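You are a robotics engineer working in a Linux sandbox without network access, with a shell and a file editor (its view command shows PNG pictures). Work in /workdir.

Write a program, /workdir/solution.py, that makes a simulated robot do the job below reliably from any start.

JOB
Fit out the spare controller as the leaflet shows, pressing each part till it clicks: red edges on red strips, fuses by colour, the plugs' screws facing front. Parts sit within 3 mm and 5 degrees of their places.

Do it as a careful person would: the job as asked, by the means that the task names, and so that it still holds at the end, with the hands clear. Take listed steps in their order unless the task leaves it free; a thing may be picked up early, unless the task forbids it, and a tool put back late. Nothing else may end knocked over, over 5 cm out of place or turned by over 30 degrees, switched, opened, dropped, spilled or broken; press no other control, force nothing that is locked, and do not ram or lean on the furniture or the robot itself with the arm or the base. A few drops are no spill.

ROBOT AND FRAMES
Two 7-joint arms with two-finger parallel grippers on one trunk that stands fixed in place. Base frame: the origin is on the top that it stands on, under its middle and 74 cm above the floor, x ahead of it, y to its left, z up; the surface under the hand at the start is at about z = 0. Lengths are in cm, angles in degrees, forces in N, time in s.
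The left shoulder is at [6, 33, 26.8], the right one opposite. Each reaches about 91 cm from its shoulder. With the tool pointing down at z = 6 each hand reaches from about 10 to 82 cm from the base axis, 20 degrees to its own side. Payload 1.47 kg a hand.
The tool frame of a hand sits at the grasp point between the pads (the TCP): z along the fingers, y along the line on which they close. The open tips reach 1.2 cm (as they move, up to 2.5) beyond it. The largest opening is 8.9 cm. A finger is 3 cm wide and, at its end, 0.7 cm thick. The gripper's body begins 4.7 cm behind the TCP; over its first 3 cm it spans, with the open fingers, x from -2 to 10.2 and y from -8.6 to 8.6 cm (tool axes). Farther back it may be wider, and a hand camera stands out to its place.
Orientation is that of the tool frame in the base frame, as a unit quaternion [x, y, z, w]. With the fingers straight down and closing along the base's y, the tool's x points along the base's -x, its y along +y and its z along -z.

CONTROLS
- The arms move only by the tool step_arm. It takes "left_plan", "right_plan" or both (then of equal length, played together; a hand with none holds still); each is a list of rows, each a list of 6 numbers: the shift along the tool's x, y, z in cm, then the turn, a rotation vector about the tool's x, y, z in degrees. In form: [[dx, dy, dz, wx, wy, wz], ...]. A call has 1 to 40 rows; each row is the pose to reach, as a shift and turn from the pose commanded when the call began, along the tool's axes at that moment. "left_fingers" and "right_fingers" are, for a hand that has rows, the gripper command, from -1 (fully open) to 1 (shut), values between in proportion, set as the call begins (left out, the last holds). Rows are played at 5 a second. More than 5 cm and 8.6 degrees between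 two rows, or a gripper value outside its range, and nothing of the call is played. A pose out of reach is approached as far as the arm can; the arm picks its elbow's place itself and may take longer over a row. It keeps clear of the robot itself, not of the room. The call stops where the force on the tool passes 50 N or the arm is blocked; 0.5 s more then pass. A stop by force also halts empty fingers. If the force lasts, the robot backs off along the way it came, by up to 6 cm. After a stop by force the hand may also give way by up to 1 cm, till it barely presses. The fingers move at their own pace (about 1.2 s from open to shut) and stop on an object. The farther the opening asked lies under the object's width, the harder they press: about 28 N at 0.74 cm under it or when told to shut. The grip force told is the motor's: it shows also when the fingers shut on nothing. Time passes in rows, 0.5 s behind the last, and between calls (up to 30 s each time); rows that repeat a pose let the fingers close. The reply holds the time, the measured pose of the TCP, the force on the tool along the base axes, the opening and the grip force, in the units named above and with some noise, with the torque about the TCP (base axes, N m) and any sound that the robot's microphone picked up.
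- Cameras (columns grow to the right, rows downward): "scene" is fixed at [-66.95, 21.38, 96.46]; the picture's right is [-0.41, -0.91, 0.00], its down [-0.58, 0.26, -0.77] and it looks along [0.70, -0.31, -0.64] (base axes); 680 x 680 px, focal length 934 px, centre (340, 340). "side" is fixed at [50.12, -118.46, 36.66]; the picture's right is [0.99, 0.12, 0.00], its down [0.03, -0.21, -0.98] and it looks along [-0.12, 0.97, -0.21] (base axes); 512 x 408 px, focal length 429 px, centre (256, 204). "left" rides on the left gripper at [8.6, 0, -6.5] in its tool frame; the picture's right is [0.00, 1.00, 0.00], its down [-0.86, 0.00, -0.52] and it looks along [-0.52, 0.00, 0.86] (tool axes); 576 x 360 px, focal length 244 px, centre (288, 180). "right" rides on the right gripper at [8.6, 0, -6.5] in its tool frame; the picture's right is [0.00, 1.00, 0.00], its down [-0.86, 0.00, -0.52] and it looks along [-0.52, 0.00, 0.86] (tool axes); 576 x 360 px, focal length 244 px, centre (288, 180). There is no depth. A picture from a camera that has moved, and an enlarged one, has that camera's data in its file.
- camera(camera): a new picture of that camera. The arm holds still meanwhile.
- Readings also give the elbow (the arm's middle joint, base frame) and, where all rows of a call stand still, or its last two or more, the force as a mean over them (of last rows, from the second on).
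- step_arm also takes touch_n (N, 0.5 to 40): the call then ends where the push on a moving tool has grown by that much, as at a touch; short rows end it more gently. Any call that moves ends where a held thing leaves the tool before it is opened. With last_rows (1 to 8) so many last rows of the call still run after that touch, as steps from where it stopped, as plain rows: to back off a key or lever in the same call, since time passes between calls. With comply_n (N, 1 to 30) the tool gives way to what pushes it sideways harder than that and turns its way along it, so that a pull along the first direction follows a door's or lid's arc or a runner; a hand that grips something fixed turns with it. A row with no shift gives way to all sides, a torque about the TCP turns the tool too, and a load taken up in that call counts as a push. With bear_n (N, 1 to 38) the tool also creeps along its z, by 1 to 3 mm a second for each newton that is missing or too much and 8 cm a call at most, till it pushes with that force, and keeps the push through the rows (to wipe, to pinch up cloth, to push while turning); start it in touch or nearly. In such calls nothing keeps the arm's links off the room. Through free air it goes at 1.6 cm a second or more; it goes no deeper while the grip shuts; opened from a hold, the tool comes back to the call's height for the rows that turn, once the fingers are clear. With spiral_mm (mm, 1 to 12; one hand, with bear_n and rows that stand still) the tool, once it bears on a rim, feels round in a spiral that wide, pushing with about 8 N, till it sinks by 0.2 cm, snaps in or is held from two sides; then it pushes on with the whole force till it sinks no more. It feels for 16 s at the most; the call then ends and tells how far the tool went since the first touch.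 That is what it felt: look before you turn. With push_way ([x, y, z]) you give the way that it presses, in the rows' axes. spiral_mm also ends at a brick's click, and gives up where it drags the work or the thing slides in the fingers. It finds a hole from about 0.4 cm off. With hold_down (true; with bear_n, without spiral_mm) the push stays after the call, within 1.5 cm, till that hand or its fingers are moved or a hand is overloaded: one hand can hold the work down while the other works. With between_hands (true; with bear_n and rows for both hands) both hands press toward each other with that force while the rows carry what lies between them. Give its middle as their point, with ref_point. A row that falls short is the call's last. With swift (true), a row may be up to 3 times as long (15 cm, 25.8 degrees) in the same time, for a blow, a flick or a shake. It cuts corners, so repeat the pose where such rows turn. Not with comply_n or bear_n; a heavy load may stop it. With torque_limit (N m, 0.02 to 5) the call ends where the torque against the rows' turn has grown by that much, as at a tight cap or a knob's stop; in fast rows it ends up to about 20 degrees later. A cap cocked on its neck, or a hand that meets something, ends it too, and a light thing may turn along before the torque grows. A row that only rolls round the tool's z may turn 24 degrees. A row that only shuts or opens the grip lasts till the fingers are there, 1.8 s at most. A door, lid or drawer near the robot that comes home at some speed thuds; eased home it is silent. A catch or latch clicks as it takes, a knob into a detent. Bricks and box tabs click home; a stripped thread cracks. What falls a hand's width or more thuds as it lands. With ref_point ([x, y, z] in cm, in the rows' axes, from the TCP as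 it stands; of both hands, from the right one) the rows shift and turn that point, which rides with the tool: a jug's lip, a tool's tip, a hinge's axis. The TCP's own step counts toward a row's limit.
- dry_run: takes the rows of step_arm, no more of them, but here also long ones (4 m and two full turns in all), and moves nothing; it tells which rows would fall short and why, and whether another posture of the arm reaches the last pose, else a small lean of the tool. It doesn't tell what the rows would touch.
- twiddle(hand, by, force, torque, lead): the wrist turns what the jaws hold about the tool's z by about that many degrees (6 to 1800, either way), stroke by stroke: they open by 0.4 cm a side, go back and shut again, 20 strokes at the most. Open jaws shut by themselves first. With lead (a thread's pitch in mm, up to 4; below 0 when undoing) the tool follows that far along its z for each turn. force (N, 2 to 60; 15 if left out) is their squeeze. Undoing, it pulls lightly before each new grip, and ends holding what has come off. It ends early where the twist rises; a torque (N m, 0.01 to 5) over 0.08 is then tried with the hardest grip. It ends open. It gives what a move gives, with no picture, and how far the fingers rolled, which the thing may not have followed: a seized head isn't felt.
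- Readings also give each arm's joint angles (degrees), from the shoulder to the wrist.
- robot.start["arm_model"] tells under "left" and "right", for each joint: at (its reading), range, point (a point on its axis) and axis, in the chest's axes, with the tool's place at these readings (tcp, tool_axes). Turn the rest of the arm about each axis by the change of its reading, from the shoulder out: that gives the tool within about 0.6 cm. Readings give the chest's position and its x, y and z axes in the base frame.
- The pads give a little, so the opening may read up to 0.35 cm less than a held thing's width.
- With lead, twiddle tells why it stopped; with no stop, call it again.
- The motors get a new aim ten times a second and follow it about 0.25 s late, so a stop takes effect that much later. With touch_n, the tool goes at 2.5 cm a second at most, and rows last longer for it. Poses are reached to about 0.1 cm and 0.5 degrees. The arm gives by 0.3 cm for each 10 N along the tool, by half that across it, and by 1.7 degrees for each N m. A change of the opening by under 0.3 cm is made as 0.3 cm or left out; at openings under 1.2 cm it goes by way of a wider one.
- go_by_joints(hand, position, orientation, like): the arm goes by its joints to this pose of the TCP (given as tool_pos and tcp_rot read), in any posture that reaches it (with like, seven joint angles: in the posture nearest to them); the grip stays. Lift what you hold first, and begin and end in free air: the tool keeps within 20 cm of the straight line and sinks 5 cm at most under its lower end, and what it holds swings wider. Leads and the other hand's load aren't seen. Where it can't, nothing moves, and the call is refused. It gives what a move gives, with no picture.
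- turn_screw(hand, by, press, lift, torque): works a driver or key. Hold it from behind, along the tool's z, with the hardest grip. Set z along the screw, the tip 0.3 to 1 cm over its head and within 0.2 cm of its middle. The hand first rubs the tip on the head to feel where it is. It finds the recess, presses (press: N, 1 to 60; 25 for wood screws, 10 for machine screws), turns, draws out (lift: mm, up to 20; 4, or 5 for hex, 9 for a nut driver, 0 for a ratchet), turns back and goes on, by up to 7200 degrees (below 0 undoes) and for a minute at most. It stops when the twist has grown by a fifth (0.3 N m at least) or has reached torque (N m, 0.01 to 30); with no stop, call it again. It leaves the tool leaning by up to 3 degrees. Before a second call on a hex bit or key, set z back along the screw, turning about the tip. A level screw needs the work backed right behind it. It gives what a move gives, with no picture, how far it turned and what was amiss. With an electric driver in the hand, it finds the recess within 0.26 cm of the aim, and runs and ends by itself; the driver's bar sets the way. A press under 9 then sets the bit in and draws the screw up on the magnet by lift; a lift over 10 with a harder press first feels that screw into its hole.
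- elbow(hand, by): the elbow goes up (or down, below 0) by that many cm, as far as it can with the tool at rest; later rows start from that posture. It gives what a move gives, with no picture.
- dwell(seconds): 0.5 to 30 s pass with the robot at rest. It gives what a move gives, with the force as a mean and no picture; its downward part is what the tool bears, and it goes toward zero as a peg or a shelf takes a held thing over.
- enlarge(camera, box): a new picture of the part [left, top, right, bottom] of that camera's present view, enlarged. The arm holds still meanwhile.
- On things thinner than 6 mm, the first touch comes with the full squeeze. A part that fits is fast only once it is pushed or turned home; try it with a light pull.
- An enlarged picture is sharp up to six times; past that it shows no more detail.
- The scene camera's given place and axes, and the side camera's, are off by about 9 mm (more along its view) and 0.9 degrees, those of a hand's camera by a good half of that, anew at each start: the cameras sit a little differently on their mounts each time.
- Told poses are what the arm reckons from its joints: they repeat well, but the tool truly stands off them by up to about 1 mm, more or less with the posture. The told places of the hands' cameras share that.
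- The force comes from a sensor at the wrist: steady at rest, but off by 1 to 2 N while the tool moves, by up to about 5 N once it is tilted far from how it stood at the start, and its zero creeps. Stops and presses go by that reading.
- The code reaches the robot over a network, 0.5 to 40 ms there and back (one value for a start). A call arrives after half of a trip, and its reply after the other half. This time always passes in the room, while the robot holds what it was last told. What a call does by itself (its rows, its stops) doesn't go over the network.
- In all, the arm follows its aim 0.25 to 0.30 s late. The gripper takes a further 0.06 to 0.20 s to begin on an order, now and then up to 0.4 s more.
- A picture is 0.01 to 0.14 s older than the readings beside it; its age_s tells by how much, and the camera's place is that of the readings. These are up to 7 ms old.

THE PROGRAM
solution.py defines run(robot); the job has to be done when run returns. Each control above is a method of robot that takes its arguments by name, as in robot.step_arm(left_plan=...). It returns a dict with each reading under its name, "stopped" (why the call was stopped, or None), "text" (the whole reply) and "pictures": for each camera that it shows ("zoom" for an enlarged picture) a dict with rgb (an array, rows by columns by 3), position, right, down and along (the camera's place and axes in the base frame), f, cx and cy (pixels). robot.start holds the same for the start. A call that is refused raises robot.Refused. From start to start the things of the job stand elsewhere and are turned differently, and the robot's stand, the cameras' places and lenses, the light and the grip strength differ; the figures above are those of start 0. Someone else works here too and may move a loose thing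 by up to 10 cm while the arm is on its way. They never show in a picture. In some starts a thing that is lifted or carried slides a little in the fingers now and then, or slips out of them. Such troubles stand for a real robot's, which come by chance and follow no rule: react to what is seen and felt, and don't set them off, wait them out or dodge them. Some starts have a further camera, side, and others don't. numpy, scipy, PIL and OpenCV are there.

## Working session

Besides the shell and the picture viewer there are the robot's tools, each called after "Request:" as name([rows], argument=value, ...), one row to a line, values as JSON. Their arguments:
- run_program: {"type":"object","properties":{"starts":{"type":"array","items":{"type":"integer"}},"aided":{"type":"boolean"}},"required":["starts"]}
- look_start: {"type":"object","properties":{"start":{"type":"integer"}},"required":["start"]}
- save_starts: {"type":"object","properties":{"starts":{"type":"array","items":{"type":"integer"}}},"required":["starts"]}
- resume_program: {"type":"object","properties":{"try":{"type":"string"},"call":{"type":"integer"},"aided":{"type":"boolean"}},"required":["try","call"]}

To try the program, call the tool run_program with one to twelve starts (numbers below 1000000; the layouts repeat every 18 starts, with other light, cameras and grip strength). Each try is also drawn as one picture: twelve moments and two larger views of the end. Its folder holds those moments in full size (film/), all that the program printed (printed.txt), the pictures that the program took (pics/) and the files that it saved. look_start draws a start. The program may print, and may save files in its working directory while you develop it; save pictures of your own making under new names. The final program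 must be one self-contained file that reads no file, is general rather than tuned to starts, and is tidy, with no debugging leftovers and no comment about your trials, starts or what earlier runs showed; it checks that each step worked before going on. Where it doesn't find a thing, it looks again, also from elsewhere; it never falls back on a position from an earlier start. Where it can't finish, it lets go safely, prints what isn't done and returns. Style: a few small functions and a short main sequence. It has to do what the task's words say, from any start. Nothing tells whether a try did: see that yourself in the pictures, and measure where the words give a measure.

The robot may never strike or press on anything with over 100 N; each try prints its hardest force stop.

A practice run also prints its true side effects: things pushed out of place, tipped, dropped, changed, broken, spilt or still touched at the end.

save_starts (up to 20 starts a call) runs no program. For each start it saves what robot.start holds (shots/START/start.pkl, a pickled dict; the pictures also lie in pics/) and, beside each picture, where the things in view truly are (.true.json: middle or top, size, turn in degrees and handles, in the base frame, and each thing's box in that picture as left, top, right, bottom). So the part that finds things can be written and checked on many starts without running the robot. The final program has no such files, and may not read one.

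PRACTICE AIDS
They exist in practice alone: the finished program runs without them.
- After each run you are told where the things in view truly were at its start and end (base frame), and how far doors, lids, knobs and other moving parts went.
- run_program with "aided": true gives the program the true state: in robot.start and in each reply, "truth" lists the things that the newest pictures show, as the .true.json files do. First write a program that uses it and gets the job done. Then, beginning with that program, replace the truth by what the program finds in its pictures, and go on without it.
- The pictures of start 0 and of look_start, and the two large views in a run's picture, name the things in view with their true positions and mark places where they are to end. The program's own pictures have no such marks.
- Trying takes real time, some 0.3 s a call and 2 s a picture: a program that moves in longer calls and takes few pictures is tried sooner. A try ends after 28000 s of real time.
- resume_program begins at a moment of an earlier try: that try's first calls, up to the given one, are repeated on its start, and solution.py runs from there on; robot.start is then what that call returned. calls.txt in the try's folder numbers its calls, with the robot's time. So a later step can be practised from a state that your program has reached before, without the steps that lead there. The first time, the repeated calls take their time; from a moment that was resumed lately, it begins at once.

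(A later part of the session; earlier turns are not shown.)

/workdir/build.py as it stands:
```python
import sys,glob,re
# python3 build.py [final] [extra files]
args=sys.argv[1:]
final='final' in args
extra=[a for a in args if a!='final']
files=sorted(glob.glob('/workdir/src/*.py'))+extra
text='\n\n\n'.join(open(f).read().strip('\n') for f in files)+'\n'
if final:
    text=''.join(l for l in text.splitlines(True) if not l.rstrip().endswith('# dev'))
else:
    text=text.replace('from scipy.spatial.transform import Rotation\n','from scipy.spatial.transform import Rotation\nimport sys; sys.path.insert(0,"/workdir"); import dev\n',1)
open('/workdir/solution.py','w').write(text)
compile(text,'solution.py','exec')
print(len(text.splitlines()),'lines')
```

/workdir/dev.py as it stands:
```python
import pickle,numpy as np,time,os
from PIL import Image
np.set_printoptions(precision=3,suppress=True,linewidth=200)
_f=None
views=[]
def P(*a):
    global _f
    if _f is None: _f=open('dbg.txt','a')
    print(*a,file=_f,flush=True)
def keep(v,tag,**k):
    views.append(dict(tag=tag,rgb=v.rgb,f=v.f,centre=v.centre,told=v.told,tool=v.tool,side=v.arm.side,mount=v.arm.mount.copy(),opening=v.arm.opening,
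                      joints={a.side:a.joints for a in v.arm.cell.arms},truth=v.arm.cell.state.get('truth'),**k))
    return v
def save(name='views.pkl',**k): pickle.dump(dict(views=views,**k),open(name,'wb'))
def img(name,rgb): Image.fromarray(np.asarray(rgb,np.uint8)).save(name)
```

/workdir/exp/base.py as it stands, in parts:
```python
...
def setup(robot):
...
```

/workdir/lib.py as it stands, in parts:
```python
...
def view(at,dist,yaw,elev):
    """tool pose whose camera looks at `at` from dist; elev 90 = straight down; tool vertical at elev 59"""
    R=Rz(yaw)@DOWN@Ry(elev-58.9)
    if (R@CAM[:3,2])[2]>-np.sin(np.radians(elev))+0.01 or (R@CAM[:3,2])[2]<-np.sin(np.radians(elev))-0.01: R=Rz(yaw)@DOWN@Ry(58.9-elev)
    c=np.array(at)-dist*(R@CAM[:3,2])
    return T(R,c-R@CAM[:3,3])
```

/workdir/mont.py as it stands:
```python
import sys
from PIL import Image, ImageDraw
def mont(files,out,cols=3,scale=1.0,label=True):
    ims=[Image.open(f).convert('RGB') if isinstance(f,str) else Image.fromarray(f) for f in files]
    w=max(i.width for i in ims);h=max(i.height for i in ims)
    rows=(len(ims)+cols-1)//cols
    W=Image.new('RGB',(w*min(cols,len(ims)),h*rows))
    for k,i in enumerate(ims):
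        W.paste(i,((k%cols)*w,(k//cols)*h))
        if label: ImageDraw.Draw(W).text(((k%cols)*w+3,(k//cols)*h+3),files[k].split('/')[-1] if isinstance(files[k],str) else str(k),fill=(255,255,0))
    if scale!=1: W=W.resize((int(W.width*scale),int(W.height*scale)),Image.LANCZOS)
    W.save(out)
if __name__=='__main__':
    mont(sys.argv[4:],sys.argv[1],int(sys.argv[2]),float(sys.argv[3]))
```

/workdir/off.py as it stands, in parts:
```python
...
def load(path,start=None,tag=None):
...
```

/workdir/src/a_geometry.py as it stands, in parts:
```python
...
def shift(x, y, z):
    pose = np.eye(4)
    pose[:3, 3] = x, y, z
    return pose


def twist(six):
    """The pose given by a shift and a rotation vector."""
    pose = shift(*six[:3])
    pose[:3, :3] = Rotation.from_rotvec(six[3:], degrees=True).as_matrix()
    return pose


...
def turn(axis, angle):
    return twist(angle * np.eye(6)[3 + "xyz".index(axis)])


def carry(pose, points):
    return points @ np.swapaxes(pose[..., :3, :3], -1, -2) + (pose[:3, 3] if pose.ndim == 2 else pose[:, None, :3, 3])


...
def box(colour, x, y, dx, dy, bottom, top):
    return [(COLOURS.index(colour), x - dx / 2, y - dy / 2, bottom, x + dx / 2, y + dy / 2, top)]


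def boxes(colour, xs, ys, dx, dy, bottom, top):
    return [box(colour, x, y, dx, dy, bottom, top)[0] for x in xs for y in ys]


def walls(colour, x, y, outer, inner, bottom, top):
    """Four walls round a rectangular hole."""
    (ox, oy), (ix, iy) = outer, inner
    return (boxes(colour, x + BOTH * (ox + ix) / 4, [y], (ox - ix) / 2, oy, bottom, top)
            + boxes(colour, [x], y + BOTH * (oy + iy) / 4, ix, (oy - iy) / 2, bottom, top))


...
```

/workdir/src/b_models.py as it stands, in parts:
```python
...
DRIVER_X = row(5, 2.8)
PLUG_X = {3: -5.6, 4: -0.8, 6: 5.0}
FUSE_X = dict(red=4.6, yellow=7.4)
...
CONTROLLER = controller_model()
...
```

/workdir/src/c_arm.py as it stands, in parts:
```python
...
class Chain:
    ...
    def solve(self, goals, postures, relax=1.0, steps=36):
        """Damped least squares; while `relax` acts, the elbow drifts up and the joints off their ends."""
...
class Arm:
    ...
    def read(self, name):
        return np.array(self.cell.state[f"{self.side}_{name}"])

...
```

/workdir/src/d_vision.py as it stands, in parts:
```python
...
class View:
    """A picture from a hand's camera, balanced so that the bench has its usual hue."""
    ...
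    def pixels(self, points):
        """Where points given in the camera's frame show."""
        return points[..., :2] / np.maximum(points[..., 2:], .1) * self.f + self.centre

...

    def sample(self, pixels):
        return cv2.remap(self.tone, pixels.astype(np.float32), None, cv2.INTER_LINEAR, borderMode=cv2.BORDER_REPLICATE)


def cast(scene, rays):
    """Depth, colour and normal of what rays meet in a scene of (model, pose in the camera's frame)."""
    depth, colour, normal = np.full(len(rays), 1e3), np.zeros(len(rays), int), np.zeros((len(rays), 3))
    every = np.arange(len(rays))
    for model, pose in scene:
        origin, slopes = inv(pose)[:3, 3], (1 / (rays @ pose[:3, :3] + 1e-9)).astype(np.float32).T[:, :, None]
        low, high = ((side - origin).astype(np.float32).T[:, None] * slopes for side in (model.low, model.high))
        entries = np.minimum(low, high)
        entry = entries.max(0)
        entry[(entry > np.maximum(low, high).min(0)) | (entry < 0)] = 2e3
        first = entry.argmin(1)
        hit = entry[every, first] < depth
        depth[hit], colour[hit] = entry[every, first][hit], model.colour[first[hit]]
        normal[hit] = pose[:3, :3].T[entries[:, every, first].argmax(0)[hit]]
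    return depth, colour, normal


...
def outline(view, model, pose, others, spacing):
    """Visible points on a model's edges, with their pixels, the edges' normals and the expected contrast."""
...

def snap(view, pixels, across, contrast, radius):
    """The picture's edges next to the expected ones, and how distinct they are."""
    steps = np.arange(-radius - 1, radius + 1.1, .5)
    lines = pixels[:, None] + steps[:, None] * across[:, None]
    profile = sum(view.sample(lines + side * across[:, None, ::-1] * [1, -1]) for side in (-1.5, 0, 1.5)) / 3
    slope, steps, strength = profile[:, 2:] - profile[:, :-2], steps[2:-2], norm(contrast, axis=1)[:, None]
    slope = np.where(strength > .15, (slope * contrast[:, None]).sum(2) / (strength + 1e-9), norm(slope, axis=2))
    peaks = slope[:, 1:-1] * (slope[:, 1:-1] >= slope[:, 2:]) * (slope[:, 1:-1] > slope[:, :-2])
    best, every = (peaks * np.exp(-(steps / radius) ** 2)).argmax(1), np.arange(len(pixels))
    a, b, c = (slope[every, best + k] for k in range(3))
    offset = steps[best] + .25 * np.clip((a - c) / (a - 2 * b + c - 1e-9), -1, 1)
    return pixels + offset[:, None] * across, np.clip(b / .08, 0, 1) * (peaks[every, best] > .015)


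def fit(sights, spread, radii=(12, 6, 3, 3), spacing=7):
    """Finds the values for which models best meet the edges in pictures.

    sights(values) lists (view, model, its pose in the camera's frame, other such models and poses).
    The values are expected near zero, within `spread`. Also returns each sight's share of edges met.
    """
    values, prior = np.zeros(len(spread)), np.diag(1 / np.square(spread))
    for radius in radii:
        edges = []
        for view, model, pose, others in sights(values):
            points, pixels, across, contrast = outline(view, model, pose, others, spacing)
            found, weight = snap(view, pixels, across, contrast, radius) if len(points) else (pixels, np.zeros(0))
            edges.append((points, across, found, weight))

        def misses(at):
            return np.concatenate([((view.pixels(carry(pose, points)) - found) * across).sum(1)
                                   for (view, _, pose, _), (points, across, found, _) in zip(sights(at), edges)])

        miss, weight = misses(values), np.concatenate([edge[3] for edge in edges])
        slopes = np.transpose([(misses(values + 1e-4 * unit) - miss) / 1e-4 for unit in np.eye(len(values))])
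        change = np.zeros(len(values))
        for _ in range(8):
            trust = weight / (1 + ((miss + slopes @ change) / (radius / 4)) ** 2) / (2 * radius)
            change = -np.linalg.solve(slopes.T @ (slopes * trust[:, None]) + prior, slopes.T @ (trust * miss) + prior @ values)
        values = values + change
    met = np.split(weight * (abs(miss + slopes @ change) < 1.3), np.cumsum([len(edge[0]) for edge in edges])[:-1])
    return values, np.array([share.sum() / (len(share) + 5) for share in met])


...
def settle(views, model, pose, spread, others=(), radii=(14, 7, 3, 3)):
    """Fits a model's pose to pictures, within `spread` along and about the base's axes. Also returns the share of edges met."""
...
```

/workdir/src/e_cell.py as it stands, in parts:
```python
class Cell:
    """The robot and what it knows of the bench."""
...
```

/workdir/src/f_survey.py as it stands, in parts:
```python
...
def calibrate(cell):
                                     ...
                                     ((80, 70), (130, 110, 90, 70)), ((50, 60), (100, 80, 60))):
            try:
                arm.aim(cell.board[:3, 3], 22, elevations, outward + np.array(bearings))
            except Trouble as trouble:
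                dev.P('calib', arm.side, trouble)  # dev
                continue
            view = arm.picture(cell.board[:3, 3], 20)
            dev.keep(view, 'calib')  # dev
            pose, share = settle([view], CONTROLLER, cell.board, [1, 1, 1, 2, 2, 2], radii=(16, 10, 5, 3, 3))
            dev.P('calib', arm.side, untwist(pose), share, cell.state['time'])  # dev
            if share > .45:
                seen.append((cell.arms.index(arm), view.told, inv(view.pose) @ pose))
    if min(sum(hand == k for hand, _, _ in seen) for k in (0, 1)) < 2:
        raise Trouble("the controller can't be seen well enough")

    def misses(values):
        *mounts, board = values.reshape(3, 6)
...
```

Request:
run_program(starts=[0], aided=true)

```text
start 0: the program crashed; ended at 53 s after 36 calls; force stops 0; side effects: none; picture: runs/009_start0/film.png
truly, at the start (base frame, cm): stepper driver middle [27.2, -33.1, 0.7], turned 84.0 degrees; stepper driver middle [43.8, -23.6, 0.7], turned 151.0 degrees; stepper driver middle [22.8, -1.5, 0.7], turned 107.0 degrees; stepper driver middle [20.5, -27.1, 0.7], turned -97.0 degrees; stepper driver middle [20.3, 20.1, 0.7], turned 130.0 degrees; processor board middle [37.1, -7.0, 0.7], turned 48.0 degrees; relay middle [10.3, 2.7, 0.9], turned 160.0 degrees; red fuse middle [53.1, -37.1, 1.4], turned -74.0 degrees; yellow fuse middle [52.0, -33.2, 1.4], turned -74.0 degrees; small terminal plug middle [44.6, -29.8, 0.7], turned 1.0 degrees; medium terminal plug middle [43.1, -13.9, 1.1], turned -44.0 degrees; large terminal plug middle [47.9, -26.6, 1.1], turned -54.0 degrees; fan bridge middle [72.6, -30.2, 2.2], turned -107.0 degrees; fan middle [41.0, -37.4, 0.8], turned -138.0 degrees; controller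 leaflet middle [56.4, -1.9, 13.3], turned -54.0 degrees; fuse holder middle [52.5, -35.1, 0.6], turned -74.0 degrees
truly, at the end (base frame, cm): stepper driver middle [27.2, -33.1, 0.7], turned 84.0 degrees; stepper driver middle [43.8, -23.6, 0.7], turned 151.0 degrees; stepper driver middle [22.8, -1.5, 0.7], turned 107.0 degrees; stepper driver middle [20.5, -27.1, 0.7], turned -97.0 degrees; stepper driver middle [20.3, 20.1, 0.7], turned 130.0 degrees; processor board middle [37.1, -7.0, 0.7], turned 48.0 degrees; relay middle [10.3, 2.7, 0.9], turned 160.0 degrees; red fuse middle [53.1, -37.1, 1.4], turned -74.0 degrees; yellow fuse middle [52.0, -33.2, 1.4], turned -74.0 degrees; small terminal plug middle [44.6, -29.8, 0.7], turned 1.0 degrees; medium terminal plug middle [43.1, -13.9, 1.1], turned -44.0 degrees; large terminal plug middle [47.9, -26.6, 1.1], turned -54.0 degrees; fan bridge middle [72.6, -30.2, 2.2], turned -107.0 degrees; fan middle [41.0, -37.4, 0.8], turned -138.0 degrees; fuse holder middle [52.5, -35.1, 0.6], turned -74.0 degrees; controller leaflet middle [56.4, -1.9, 13.3], turned -54.0 degrees
Traceback (most recent call last):
  File "solution.py", line 748, in run
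    cell = setup(robot)
  File "solution.py", line 727, in setup
    calibrate(cell)
    ~~~~~~~~~^^^^^^
  File "solution.py", line 686, in calibrate
    raise Trouble("the controller can't be seen well enough")
<run_path>.Trouble: the controller can't be seen well enough
```

```bash
cd /workdir; d=$(ls -d runs/* | tail -1); cat $d/dbg.txt $d/printed.txt; tail -3 $d/calls.txt
```

```text
calib left [ 29.046 -18.072  -0.091  -2.308  -0.657 -42.474] 0.2447178 17.0
calib left [ 29.299 -17.693   0.417  -7.082  -1.235 -43.125] 0.29498345 19.0
calib left [ 29.144 -17.488   0.56    0.304  -0.923 -43.972] 0.31718728 21.2
calib left [ 29.148 -17.825   0.569  -8.055  -1.567 -44.88 ] 0.27010563 26.9
calib left [ 28.925 -17.952   0.418  -4.228  -3.846 -46.533] 0.33768556 28.9
calib right [ 29.311 -17.447  -0.706   2.228   1.978 -45.001] 0.48934975 37.6
calib right [ 29.24  -17.381  -0.912  -0.987   0.927 -44.848] 0.4446758 40.3
calib right [ 29.463 -17.319  -1.073   0.006  -0.046 -45.039] 0.75702107 42.0
calib right [ 29.487 -17.613  -0.986  -0.271  -0.009 -44.902] 0.6885373 48.0
calib right [ 29.473 -17.636  -0.369  -1.137  -1.574 -45.774] 0.44779375 53.4
Traceback (most recent call last):
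  File "solution.py", line 748, in run
    cell = setup(robot)
  File "solution.py", line 727, in setup
    calibrate(cell)
    ~~~~~~~~~^^^^^^
  File "solution.py", line 686, in calibrate
    raise Trouble("the controller can't be seen well enough")
<run_path>.Trouble: the controller can't be seen well enough
34 51.7 s go_by_joints
35 53.4 s go_by_joints
36 53.4 s enlarge
```

```bash
cd /workdir; 
python3 - <<'E'
s=open('src/d_vision.py').read()
a=s.index('def snap(');b=s.index('def fit(')
s=s[:a]+'''def snap(view, pixels, across, contrast, radius):
    """The picture's edges next to the expected ones, and how distinct they are. A wide search looks at coarse edges only."""
    scale = max(1, radius / 6)
    tones = cv2.GaussianBlur(view.tone, (0, 0), .7 * scale) if scale > 1 else view.tone
    steps = np.arange(-radius - scale, radius + 1.1 * scale, scale / 2)
    lines = pixels[:, None] + steps[:, None] * across[:, None]
    profile = sum(cv2.remap(tones, np.float32(lines + side * across[:, None, ::-1] * [1, -1]), None, cv2.INTER_LINEAR,
                            borderMode=cv2.BORDER_REPLICATE) for side in (-1.5, 0, 1.5)) / 3
    slope, steps, strength = profile[:, 2:] - profile[:, :-2], steps[2:-2], norm(contrast, axis=1)[:, None]
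    slope = np.where(strength > .15, (slope * contrast[:, None]).sum(2) / (strength + 1e-9), norm(slope, axis=2) * (scale == 1))
    peaks = slope[:, 1:-1] * (slope[:, 1:-1] >= slope[:, 2:]) * (slope[:, 1:-1] > slope[:, :-2])
    best, every = (peaks * np.exp(-(steps / radius) ** 2)).argmax(1), np.arange(len(pixels))
    a, b, c = (slope[every, best + k] for k in range(3))
    offset = steps[best] + scale / 4 * np.clip((a - c) / (a - 2 * b + c - 1e-9), -1, 1)
    return pixels + offset[:, None] * across, np.clip(b / .08 / scale ** .5, 0, 1) * (peaks[every, best] > .015)


'''+s[b:]
a=s.index('    def sample(');b=s.index('def cast(')
s=s[:a].rstrip()+'\n\n\n'+s[b:]
open('src/d_vision.py','w').write(s)
s=open('src/f_survey.py').read()
s=s.replace("radii=(16, 10, 5, 3, 3)","radii=(36, 24, 14, 8, 4, 3)")
open('src/f_survey.py','w').write(s)
E
cat >> exp/base.py <<'E'


def run(robot):
    try:
        experiment(robot)
    finally:
        dev.save()
E
cat > exp/e1.py <<'E'
def experiment(robot):
    cell = setup(robot)
E
python3 build.py exp/base.py exp/e1.py
```

```text
755 lines
```

Request:
run_program(starts=[0], aided=true)

```text
start 0: the program ran to its end; ended at 54 s after 36 calls; force stops 0; side effects: none; picture: runs/010_start0/film.png
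truly, at the start (base frame, cm): stepper driver middle [27.2, -33.1, 0.7], turned 84.0 degrees; stepper driver middle [43.8, -23.6, 0.7], turned 151.0 degrees; stepper driver middle [22.8, -1.5, 0.7], turned 107.0 degrees; stepper driver middle [20.5, -27.1, 0.7], turned -97.0 degrees; stepper driver middle [20.3, 20.1, 0.7], turned 130.0 degrees; processor board middle [37.1, -7.0, 0.7], turned 48.0 degrees; relay middle [10.3, 2.7, 0.9], turned 160.0 degrees; red fuse middle [53.1, -37.1, 1.4], turned -74.0 degrees; yellow fuse middle [52.0, -33.2, 1.4], turned -74.0 degrees; small terminal plug middle [44.6, -29.8, 0.7], turned 1.0 degrees; medium terminal plug middle [43.1, -13.9, 1.1], turned -44.0 degrees; large terminal plug middle [47.9, -26.6, 1.1], turned -54.0 degrees; fan bridge middle [72.6, -30.2, 2.2], turned -107.0 degrees; fan middle [41.0, -37.4, 0.8], turned -138.0 degrees; controller leaflet middle [56.4, -1.9, 13.3], turned -54.0 degrees; fuse holder middle [52.5, -35.1, 0.6], turned -74.0 degrees
truly, at the end (base frame, cm): stepper driver middle [27.2, -33.1, 0.7], turned 84.0 degrees; stepper driver middle [43.8, -23.6, 0.7], turned 151.0 degrees; stepper driver middle [22.8, -1.5, 0.7], turned 107.0 degrees; stepper driver middle [20.5, -27.1, 0.7], turned -97.0 degrees; stepper driver middle [20.3, 20.1, 0.7], turned 130.0 degrees; processor board middle [37.1, -7.0, 0.7], turned 48.0 degrees; relay middle [10.3, 2.7, 0.9], turned 160.0 degrees; red fuse middle [53.1, -37.1, 1.4], turned -74.0 degrees; yellow fuse middle [52.0, -33.2, 1.4], turned -74.0 degrees; small terminal plug middle [44.6, -29.8, 0.7], turned 1.0 degrees; medium terminal plug middle [43.1, -13.9, 1.1], turned -44.0 degrees; large terminal plug middle [47.9, -26.6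, 1.1], turned -54.0 degrees; fan bridge middle [72.6, -30.2, 2.2], turned -107.0 degrees; fan middle [41.0, -37.4, 0.8], turned -138.0 degrees; fuse holder middle [52.5, -35.1, 0.6], turned -74.0 degrees; controller leaflet middle [56.4, -1.9, 13.3], turned -54.0 degrees
```

```bash
cd /workdir; d=$(ls -d runs/* | tail -1); cat $d/dbg.txt $d/printed.txt; tail -3 $d/calls.txt
```

```text
calib left [ 30.473 -16.937   1.56   -0.098   0.551 -44.554] 0.64753485 17.1
calib left [ 29.613 -17.158   1.934  -0.543   0.091 -44.42 ] 0.72631264 19.2
calib left [ 29.27  -16.144   1.618  -0.732   0.434 -44.394] 0.6739935 21.6
calib left [ 29.158 -17.411   1.904  -0.427   0.151 -44.414] 0.65797883 27.4
calib left [ 28.298 -17.806   1.477  -0.087  -0.095 -44.572] 0.7043645 29.4
calib right [ 29.354 -17.522  -1.036  -0.718   0.3   -44.964] 0.7873263 37.7
calib right [ 28.982 -17.114  -0.99   -0.304   0.164 -44.914] 0.73065877 40.4
calib right [ 29.449 -17.354  -1.072  -0.035  -0.084 -45.028] 0.7555782 42.3
calib right [ 29.511 -17.629  -0.98   -0.33   -0.093 -44.912] 0.70129 48.3
calib right [ 29.268 -17.019  -1.022  -0.064   0.24  -44.863] 0.71863025 54.0
resid [[-0.023  0.018  0.034  0.005  0.106 -0.052]
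 [-0.036  0.057  0.019 -0.05  -0.201  0.014]
 [-0.017  0.022  0.003 -0.206  0.026  0.085]
 [-0.043  0.028 -0.012 -0.205 -0.138  0.02 ]
 [-0.057  0.016 -0.045  0.231  0.168 -0.068]
 [ 0.08  -0.02   0.003 -0.226 -0.009  0.003]
 [ 0.022 -0.006  0.005  0.067  0.099 -0.011]
 [ 0.026 -0.037 -0.022  0.348  0.056 -0.077]
 [ 0.05  -0.061  0.011 -0.027 -0.278 -0.01 ]
 [ 0.007 -0.02   0.013  0.027  0.075  0.102]] [array([ 0.028, -0.001,  1.894,  0.129, -0.163,  0.661]), array([ 0.097,  0.575, -0.955,  0.09 ,  0.033,  0.221])]
board [ 29.331 -17.222   0.042  -0.312   0.167 -45.114]
34 52.1 s go_by_joints
35 54.0 s go_by_joints
36 54.0 s enlarge
```

```bash
cd /workdir; cat > t.py <<'E'
from off import *
cell,V,d=load('runs/010_start0')
S=pickle.load(open('runs/010_start0/setup.pkl','rb'))
for a,(m,b) in zip(cell.arms,S['arms']): a.mount=m
ims=[]
for v in V[::3]:
    p,sh=settle([v],CONTROLLER,S['board'],[1,1,1,2,2,2],radii=(8,4,3))
    big=cv2.resize(v.rgb,None,fx=1.7,fy=1.7,interpolation=cv2.INTER_CUBIC)
    for q in outline(v,CONTROLLER,inv(v.pose)@p,(),3)[1]:
        q=(q+.5)*1.7-.5;big[int(round(q[1])),int(round(q[0]))]=(255,0,255)
    ims.append(big)
mont(ims,'v/a.png',2)
E
python3 t.py
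```

```text
(no output)
```

View /workdir/v/a.png

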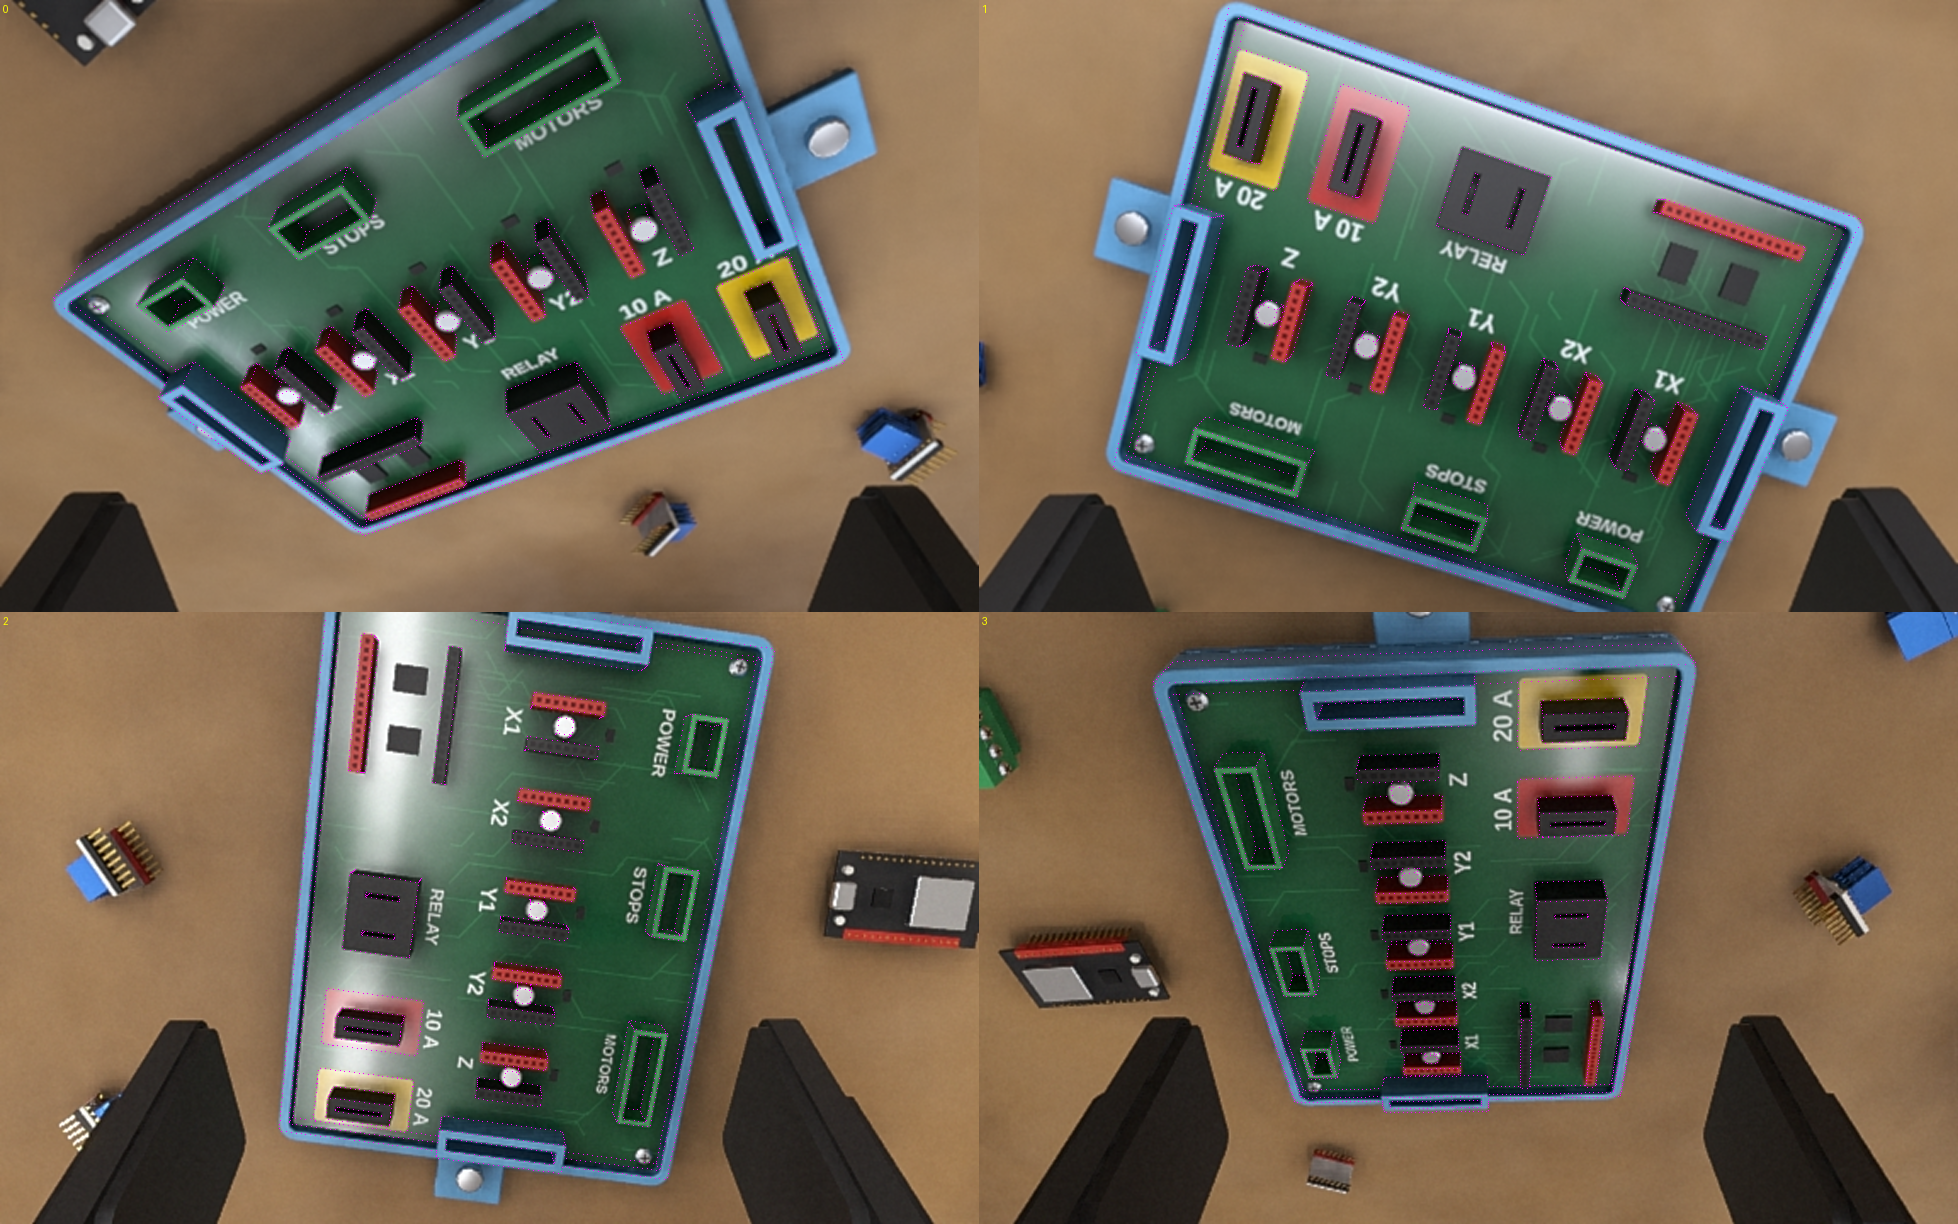

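```bash
cd /workdir; cat > pf.py <<'E'
# offline: fit model dimensions
from off import *
def pfit(build,radii=(8,5,3,3),sig={},spacing=7,show=True,default=.15):
    init={}
    def P0(k,v=0): return init.setdefault(k,float(v))
    build(P0);names=list(init);x0=np.array([init[k] for k in names])
    def sg(k):
        if k in sig: return sig[k]
        if '#' in k: return sig.get(k.split('#')[0],1)
        return default
    spread=np.array([sg(k) for k in names]);prior=np.diag(1/spread**2)
    def S(x):
        d=dict(zip(names,x));return build(lambda k,v=0:d[k])
    x=x0.copy()
    for R in radii:
        E=[]
        for v,m,T,o in S(x):
            pts,px,ac,con=outline(v,m,T,o,spacing)
            q,w=snap(v,px,ac,con,R) if len(pts) else (px,np.zeros(0))
            U=(pts[:,None]-m.low)/(m.high-m.low);on=((U>-1e-6)&(U<1+1e-6)).all(2)&((abs(U-.5)>.5-1e-6).sum(2)>=2)
            K=on.argmax(1);E.append((K,U[np.arange(len(K)),K],ac,q,w))
        def res(x): return np.concatenate([((v.pixels(carry(T,m.low[K]+U*(m.high-m.low)[K]))-q)*ac).sum(1) for (v,m,T,o),(K,U,ac,q,w) in zip(S(x),E)])
        r=res(x);W=np.concatenate([e[4] for e in E]);J=np.array([(res(x+1e-4*e)-r)/1e-4 for e in np.eye(len(x))]).T;dx=np.zeros(len(x))
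        for it in range(10):
            w=W/(1+((r+J@dx)/(R/4))**2)/(2*R);H=J.T@(J*w[:,None])+prior;dx=-np.linalg.solve(H,J.T@(w*r)+prior@(x-x0))
        x+=dx
    r=r+J@dx;sd=np.sqrt(np.diag(inv(H)))
    if show: print('share %.3f'%(W*(abs(r)<1.3)).mean(),' '.join('%s=%.3f%s'%(k,v,'?' if s>.02 else '') for k,v,s in zip(names,x,sd) if '#' not in k))
    return S(x),dict(zip(names,x))
def vp(P,i): return twist([P('%s#%d'%(k,i)) for k in ('tx','ty','tz','rx','ry','rz')])
class QModel(Model):
    def skin(s,sp): return None
def sheet(S,out,cols=3,scale=1.,sp=3):
    ims=[]
    for v,m,T,o in S:
        big=cv2.resize(v.rgb,None,fx=scale,fy=scale,interpolation=cv2.INTER_CUBIC)
        for q in outline(v,m,T,o,sp)[1]:
            q=(q+.5)*scale-.5;big[int(round(q[1])),int(round(q[0]))]=(255,0,255)
        ims.append(big)
    mont(ims,out,cols)
def old_views():
    S=pickle.load(open('runs/005_start2/shots.pkl','rb'));st=pickle.load(open('shots/2/start.pkl','rb'))
    cell=Cell(types.SimpleNamespace(start=st));out=[]
    for p in S:
        cell.state.update(p['read']);v=View(p,cell.arms[p['cam']=='right']);v.tag=p['tag'];out.append(v)
    return cell,out
E
cat > t.py <<'E'
from pf import *
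cell,V,d=load('runs/010_start0')
S=pickle.load(open('runs/010_start0/setup.pkl','rb'))
for a,(m,b) in zip(cell.arms,S['arms']): a.mount=m
items=[(v,inv(v.pose)@settle([v],CONTROLLER,S['board'],[1,1,1,2,2,2],radii=(8,4,3))[0]) for v in V]
c2,O=old_views()
B=shift(25.79,-13.85,0)@turn('z',-45)
for v in O[:42]:
    if v.tag=='boardz':
        p,sh=settle([v],CONTROLLER,B,[1,1,1,2,2,2],radii=(36,24,14,8,4,3))
        if sh>.5: items.append((v,inv(v.pose)@p))
print(len(items))
items=items[:10]+items[10::2]
def build(P):
    z=1.2;ty=P('ty',0)
    pieces=box("pcb",0,ty,P('px',16.6),P('py',12.8),z-.16,z)+box("tray",0,ty,P('ix',16.9),P('iy',13.1),0,.3)+walls("tray",0,ty,(P('ox',17.6),P('oy',13.7)),(P('ix',16.9),P('iy',13.1)),P('z0',0),P('zt',1.55))
    for colour, side in (("red", -1), ("black", 1)):
        pieces += boxes(colour, DRIVER_X + side * P('dr',.635), [.8], P('sw',.37), P('sl',2.14), z, P('zs',2.03))
        pieces += box(colour, P('cx',-5.4), P('cy',-4) + side * P('cr',1.27), P('cl',3.92), P('sw'), z, P('zs'))
        pieces += walls("black", P('rx',.8) + side * P('rs',.6), P('ry',-4), (2*P('rs'), P('rl',2.1)), (P('rsw',.14), P('rsl',1.04)), z, P('zr',2.18))
        pieces += walls("tray", side * P('bx',8.1), P('by',.8), (P('bw',1.0), P('bl',4.18)), (P('biw',.445), P('bil',3.62)), z, P('zb',2.18))
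        pieces += box("tray",side*P('tabx',9.8),P('taby',.8),P('tabw',2.),P('tabl',2.4),0,P('tabz',.3))
    for poles, x in PLUG_X.items():
        pieces += walls("green", P('plx%d'%poles,x), P('ply',5), (poles * .508 + P('po',.2), P('pw',1.09)), (poles * .508 + P('pi',-.11), P('piw',.78)), z, P('zp',2.08))
    for colour, x in FUSE_X.items():
        pieces += walls("black", P('fx'+colour,x), P('fy',-4), (P('fw',.745), P('fl',2.09)), (P('fiw',.145), P('fil',1.51)), z, P('zf',2.08)) + box(colour, P('fx'+colour), P('fy'), P('fpw',1.93), P('fpl',3.23), z, z + .003)
    m=QModel(pieces+ boxes("metal", DRIVER_X, [.8], .45, .45, z, 1.95))
    return [(v,m,T@vp(P,i),()) for i,(v,T) in enumerate(items)]
S,p=pfit(build,(8,6,4,3,3),sig=dict(tabx=.5,taby=.5,tabw=.5,tabl=.5))
sheet([S[0],S[3],S[6],S[9]],'v/a.png',2,1.7)
E
time python3 t.py
```

```text
46
share 0.840 ty=-0.005 px=17.234 py=12.625 ix=17.291 iy=12.691 ox=17.994 oy=13.400 z0=-0.034? zt=1.543 dr=0.634 sw=0.377 sl=2.144 zs=2.015 cx=-5.396 cy=-3.997 cr=1.271 cl=3.919 rx=0.801 rs=0.603 ry=-3.996 rl=2.103 rsw=0.132 rsl=1.048 zr=2.161 bx=8.098 by=0.797 bw=1.000 bl=4.189 biw=0.437 bil=3.635 zb=2.167 tabx=10.116? taby=0.773? tabw=2.098? tabl=2.202? tabz=0.381? plx3=-5.598 ply=4.995 po=0.192 pw=1.094 pi=-0.129 piw=0.773 zp=2.065 plx4=-0.800 plx6=4.998 fxred=4.601 fy=-3.999 fw=0.743 fl=2.086 fiw=0.141 fil=1.518 zf=2.051 fpw=1.935 fpl=3.229 fxyellow=7.398
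real	0m38.411s
user	0m40.680s
sys	0m1.134s
```

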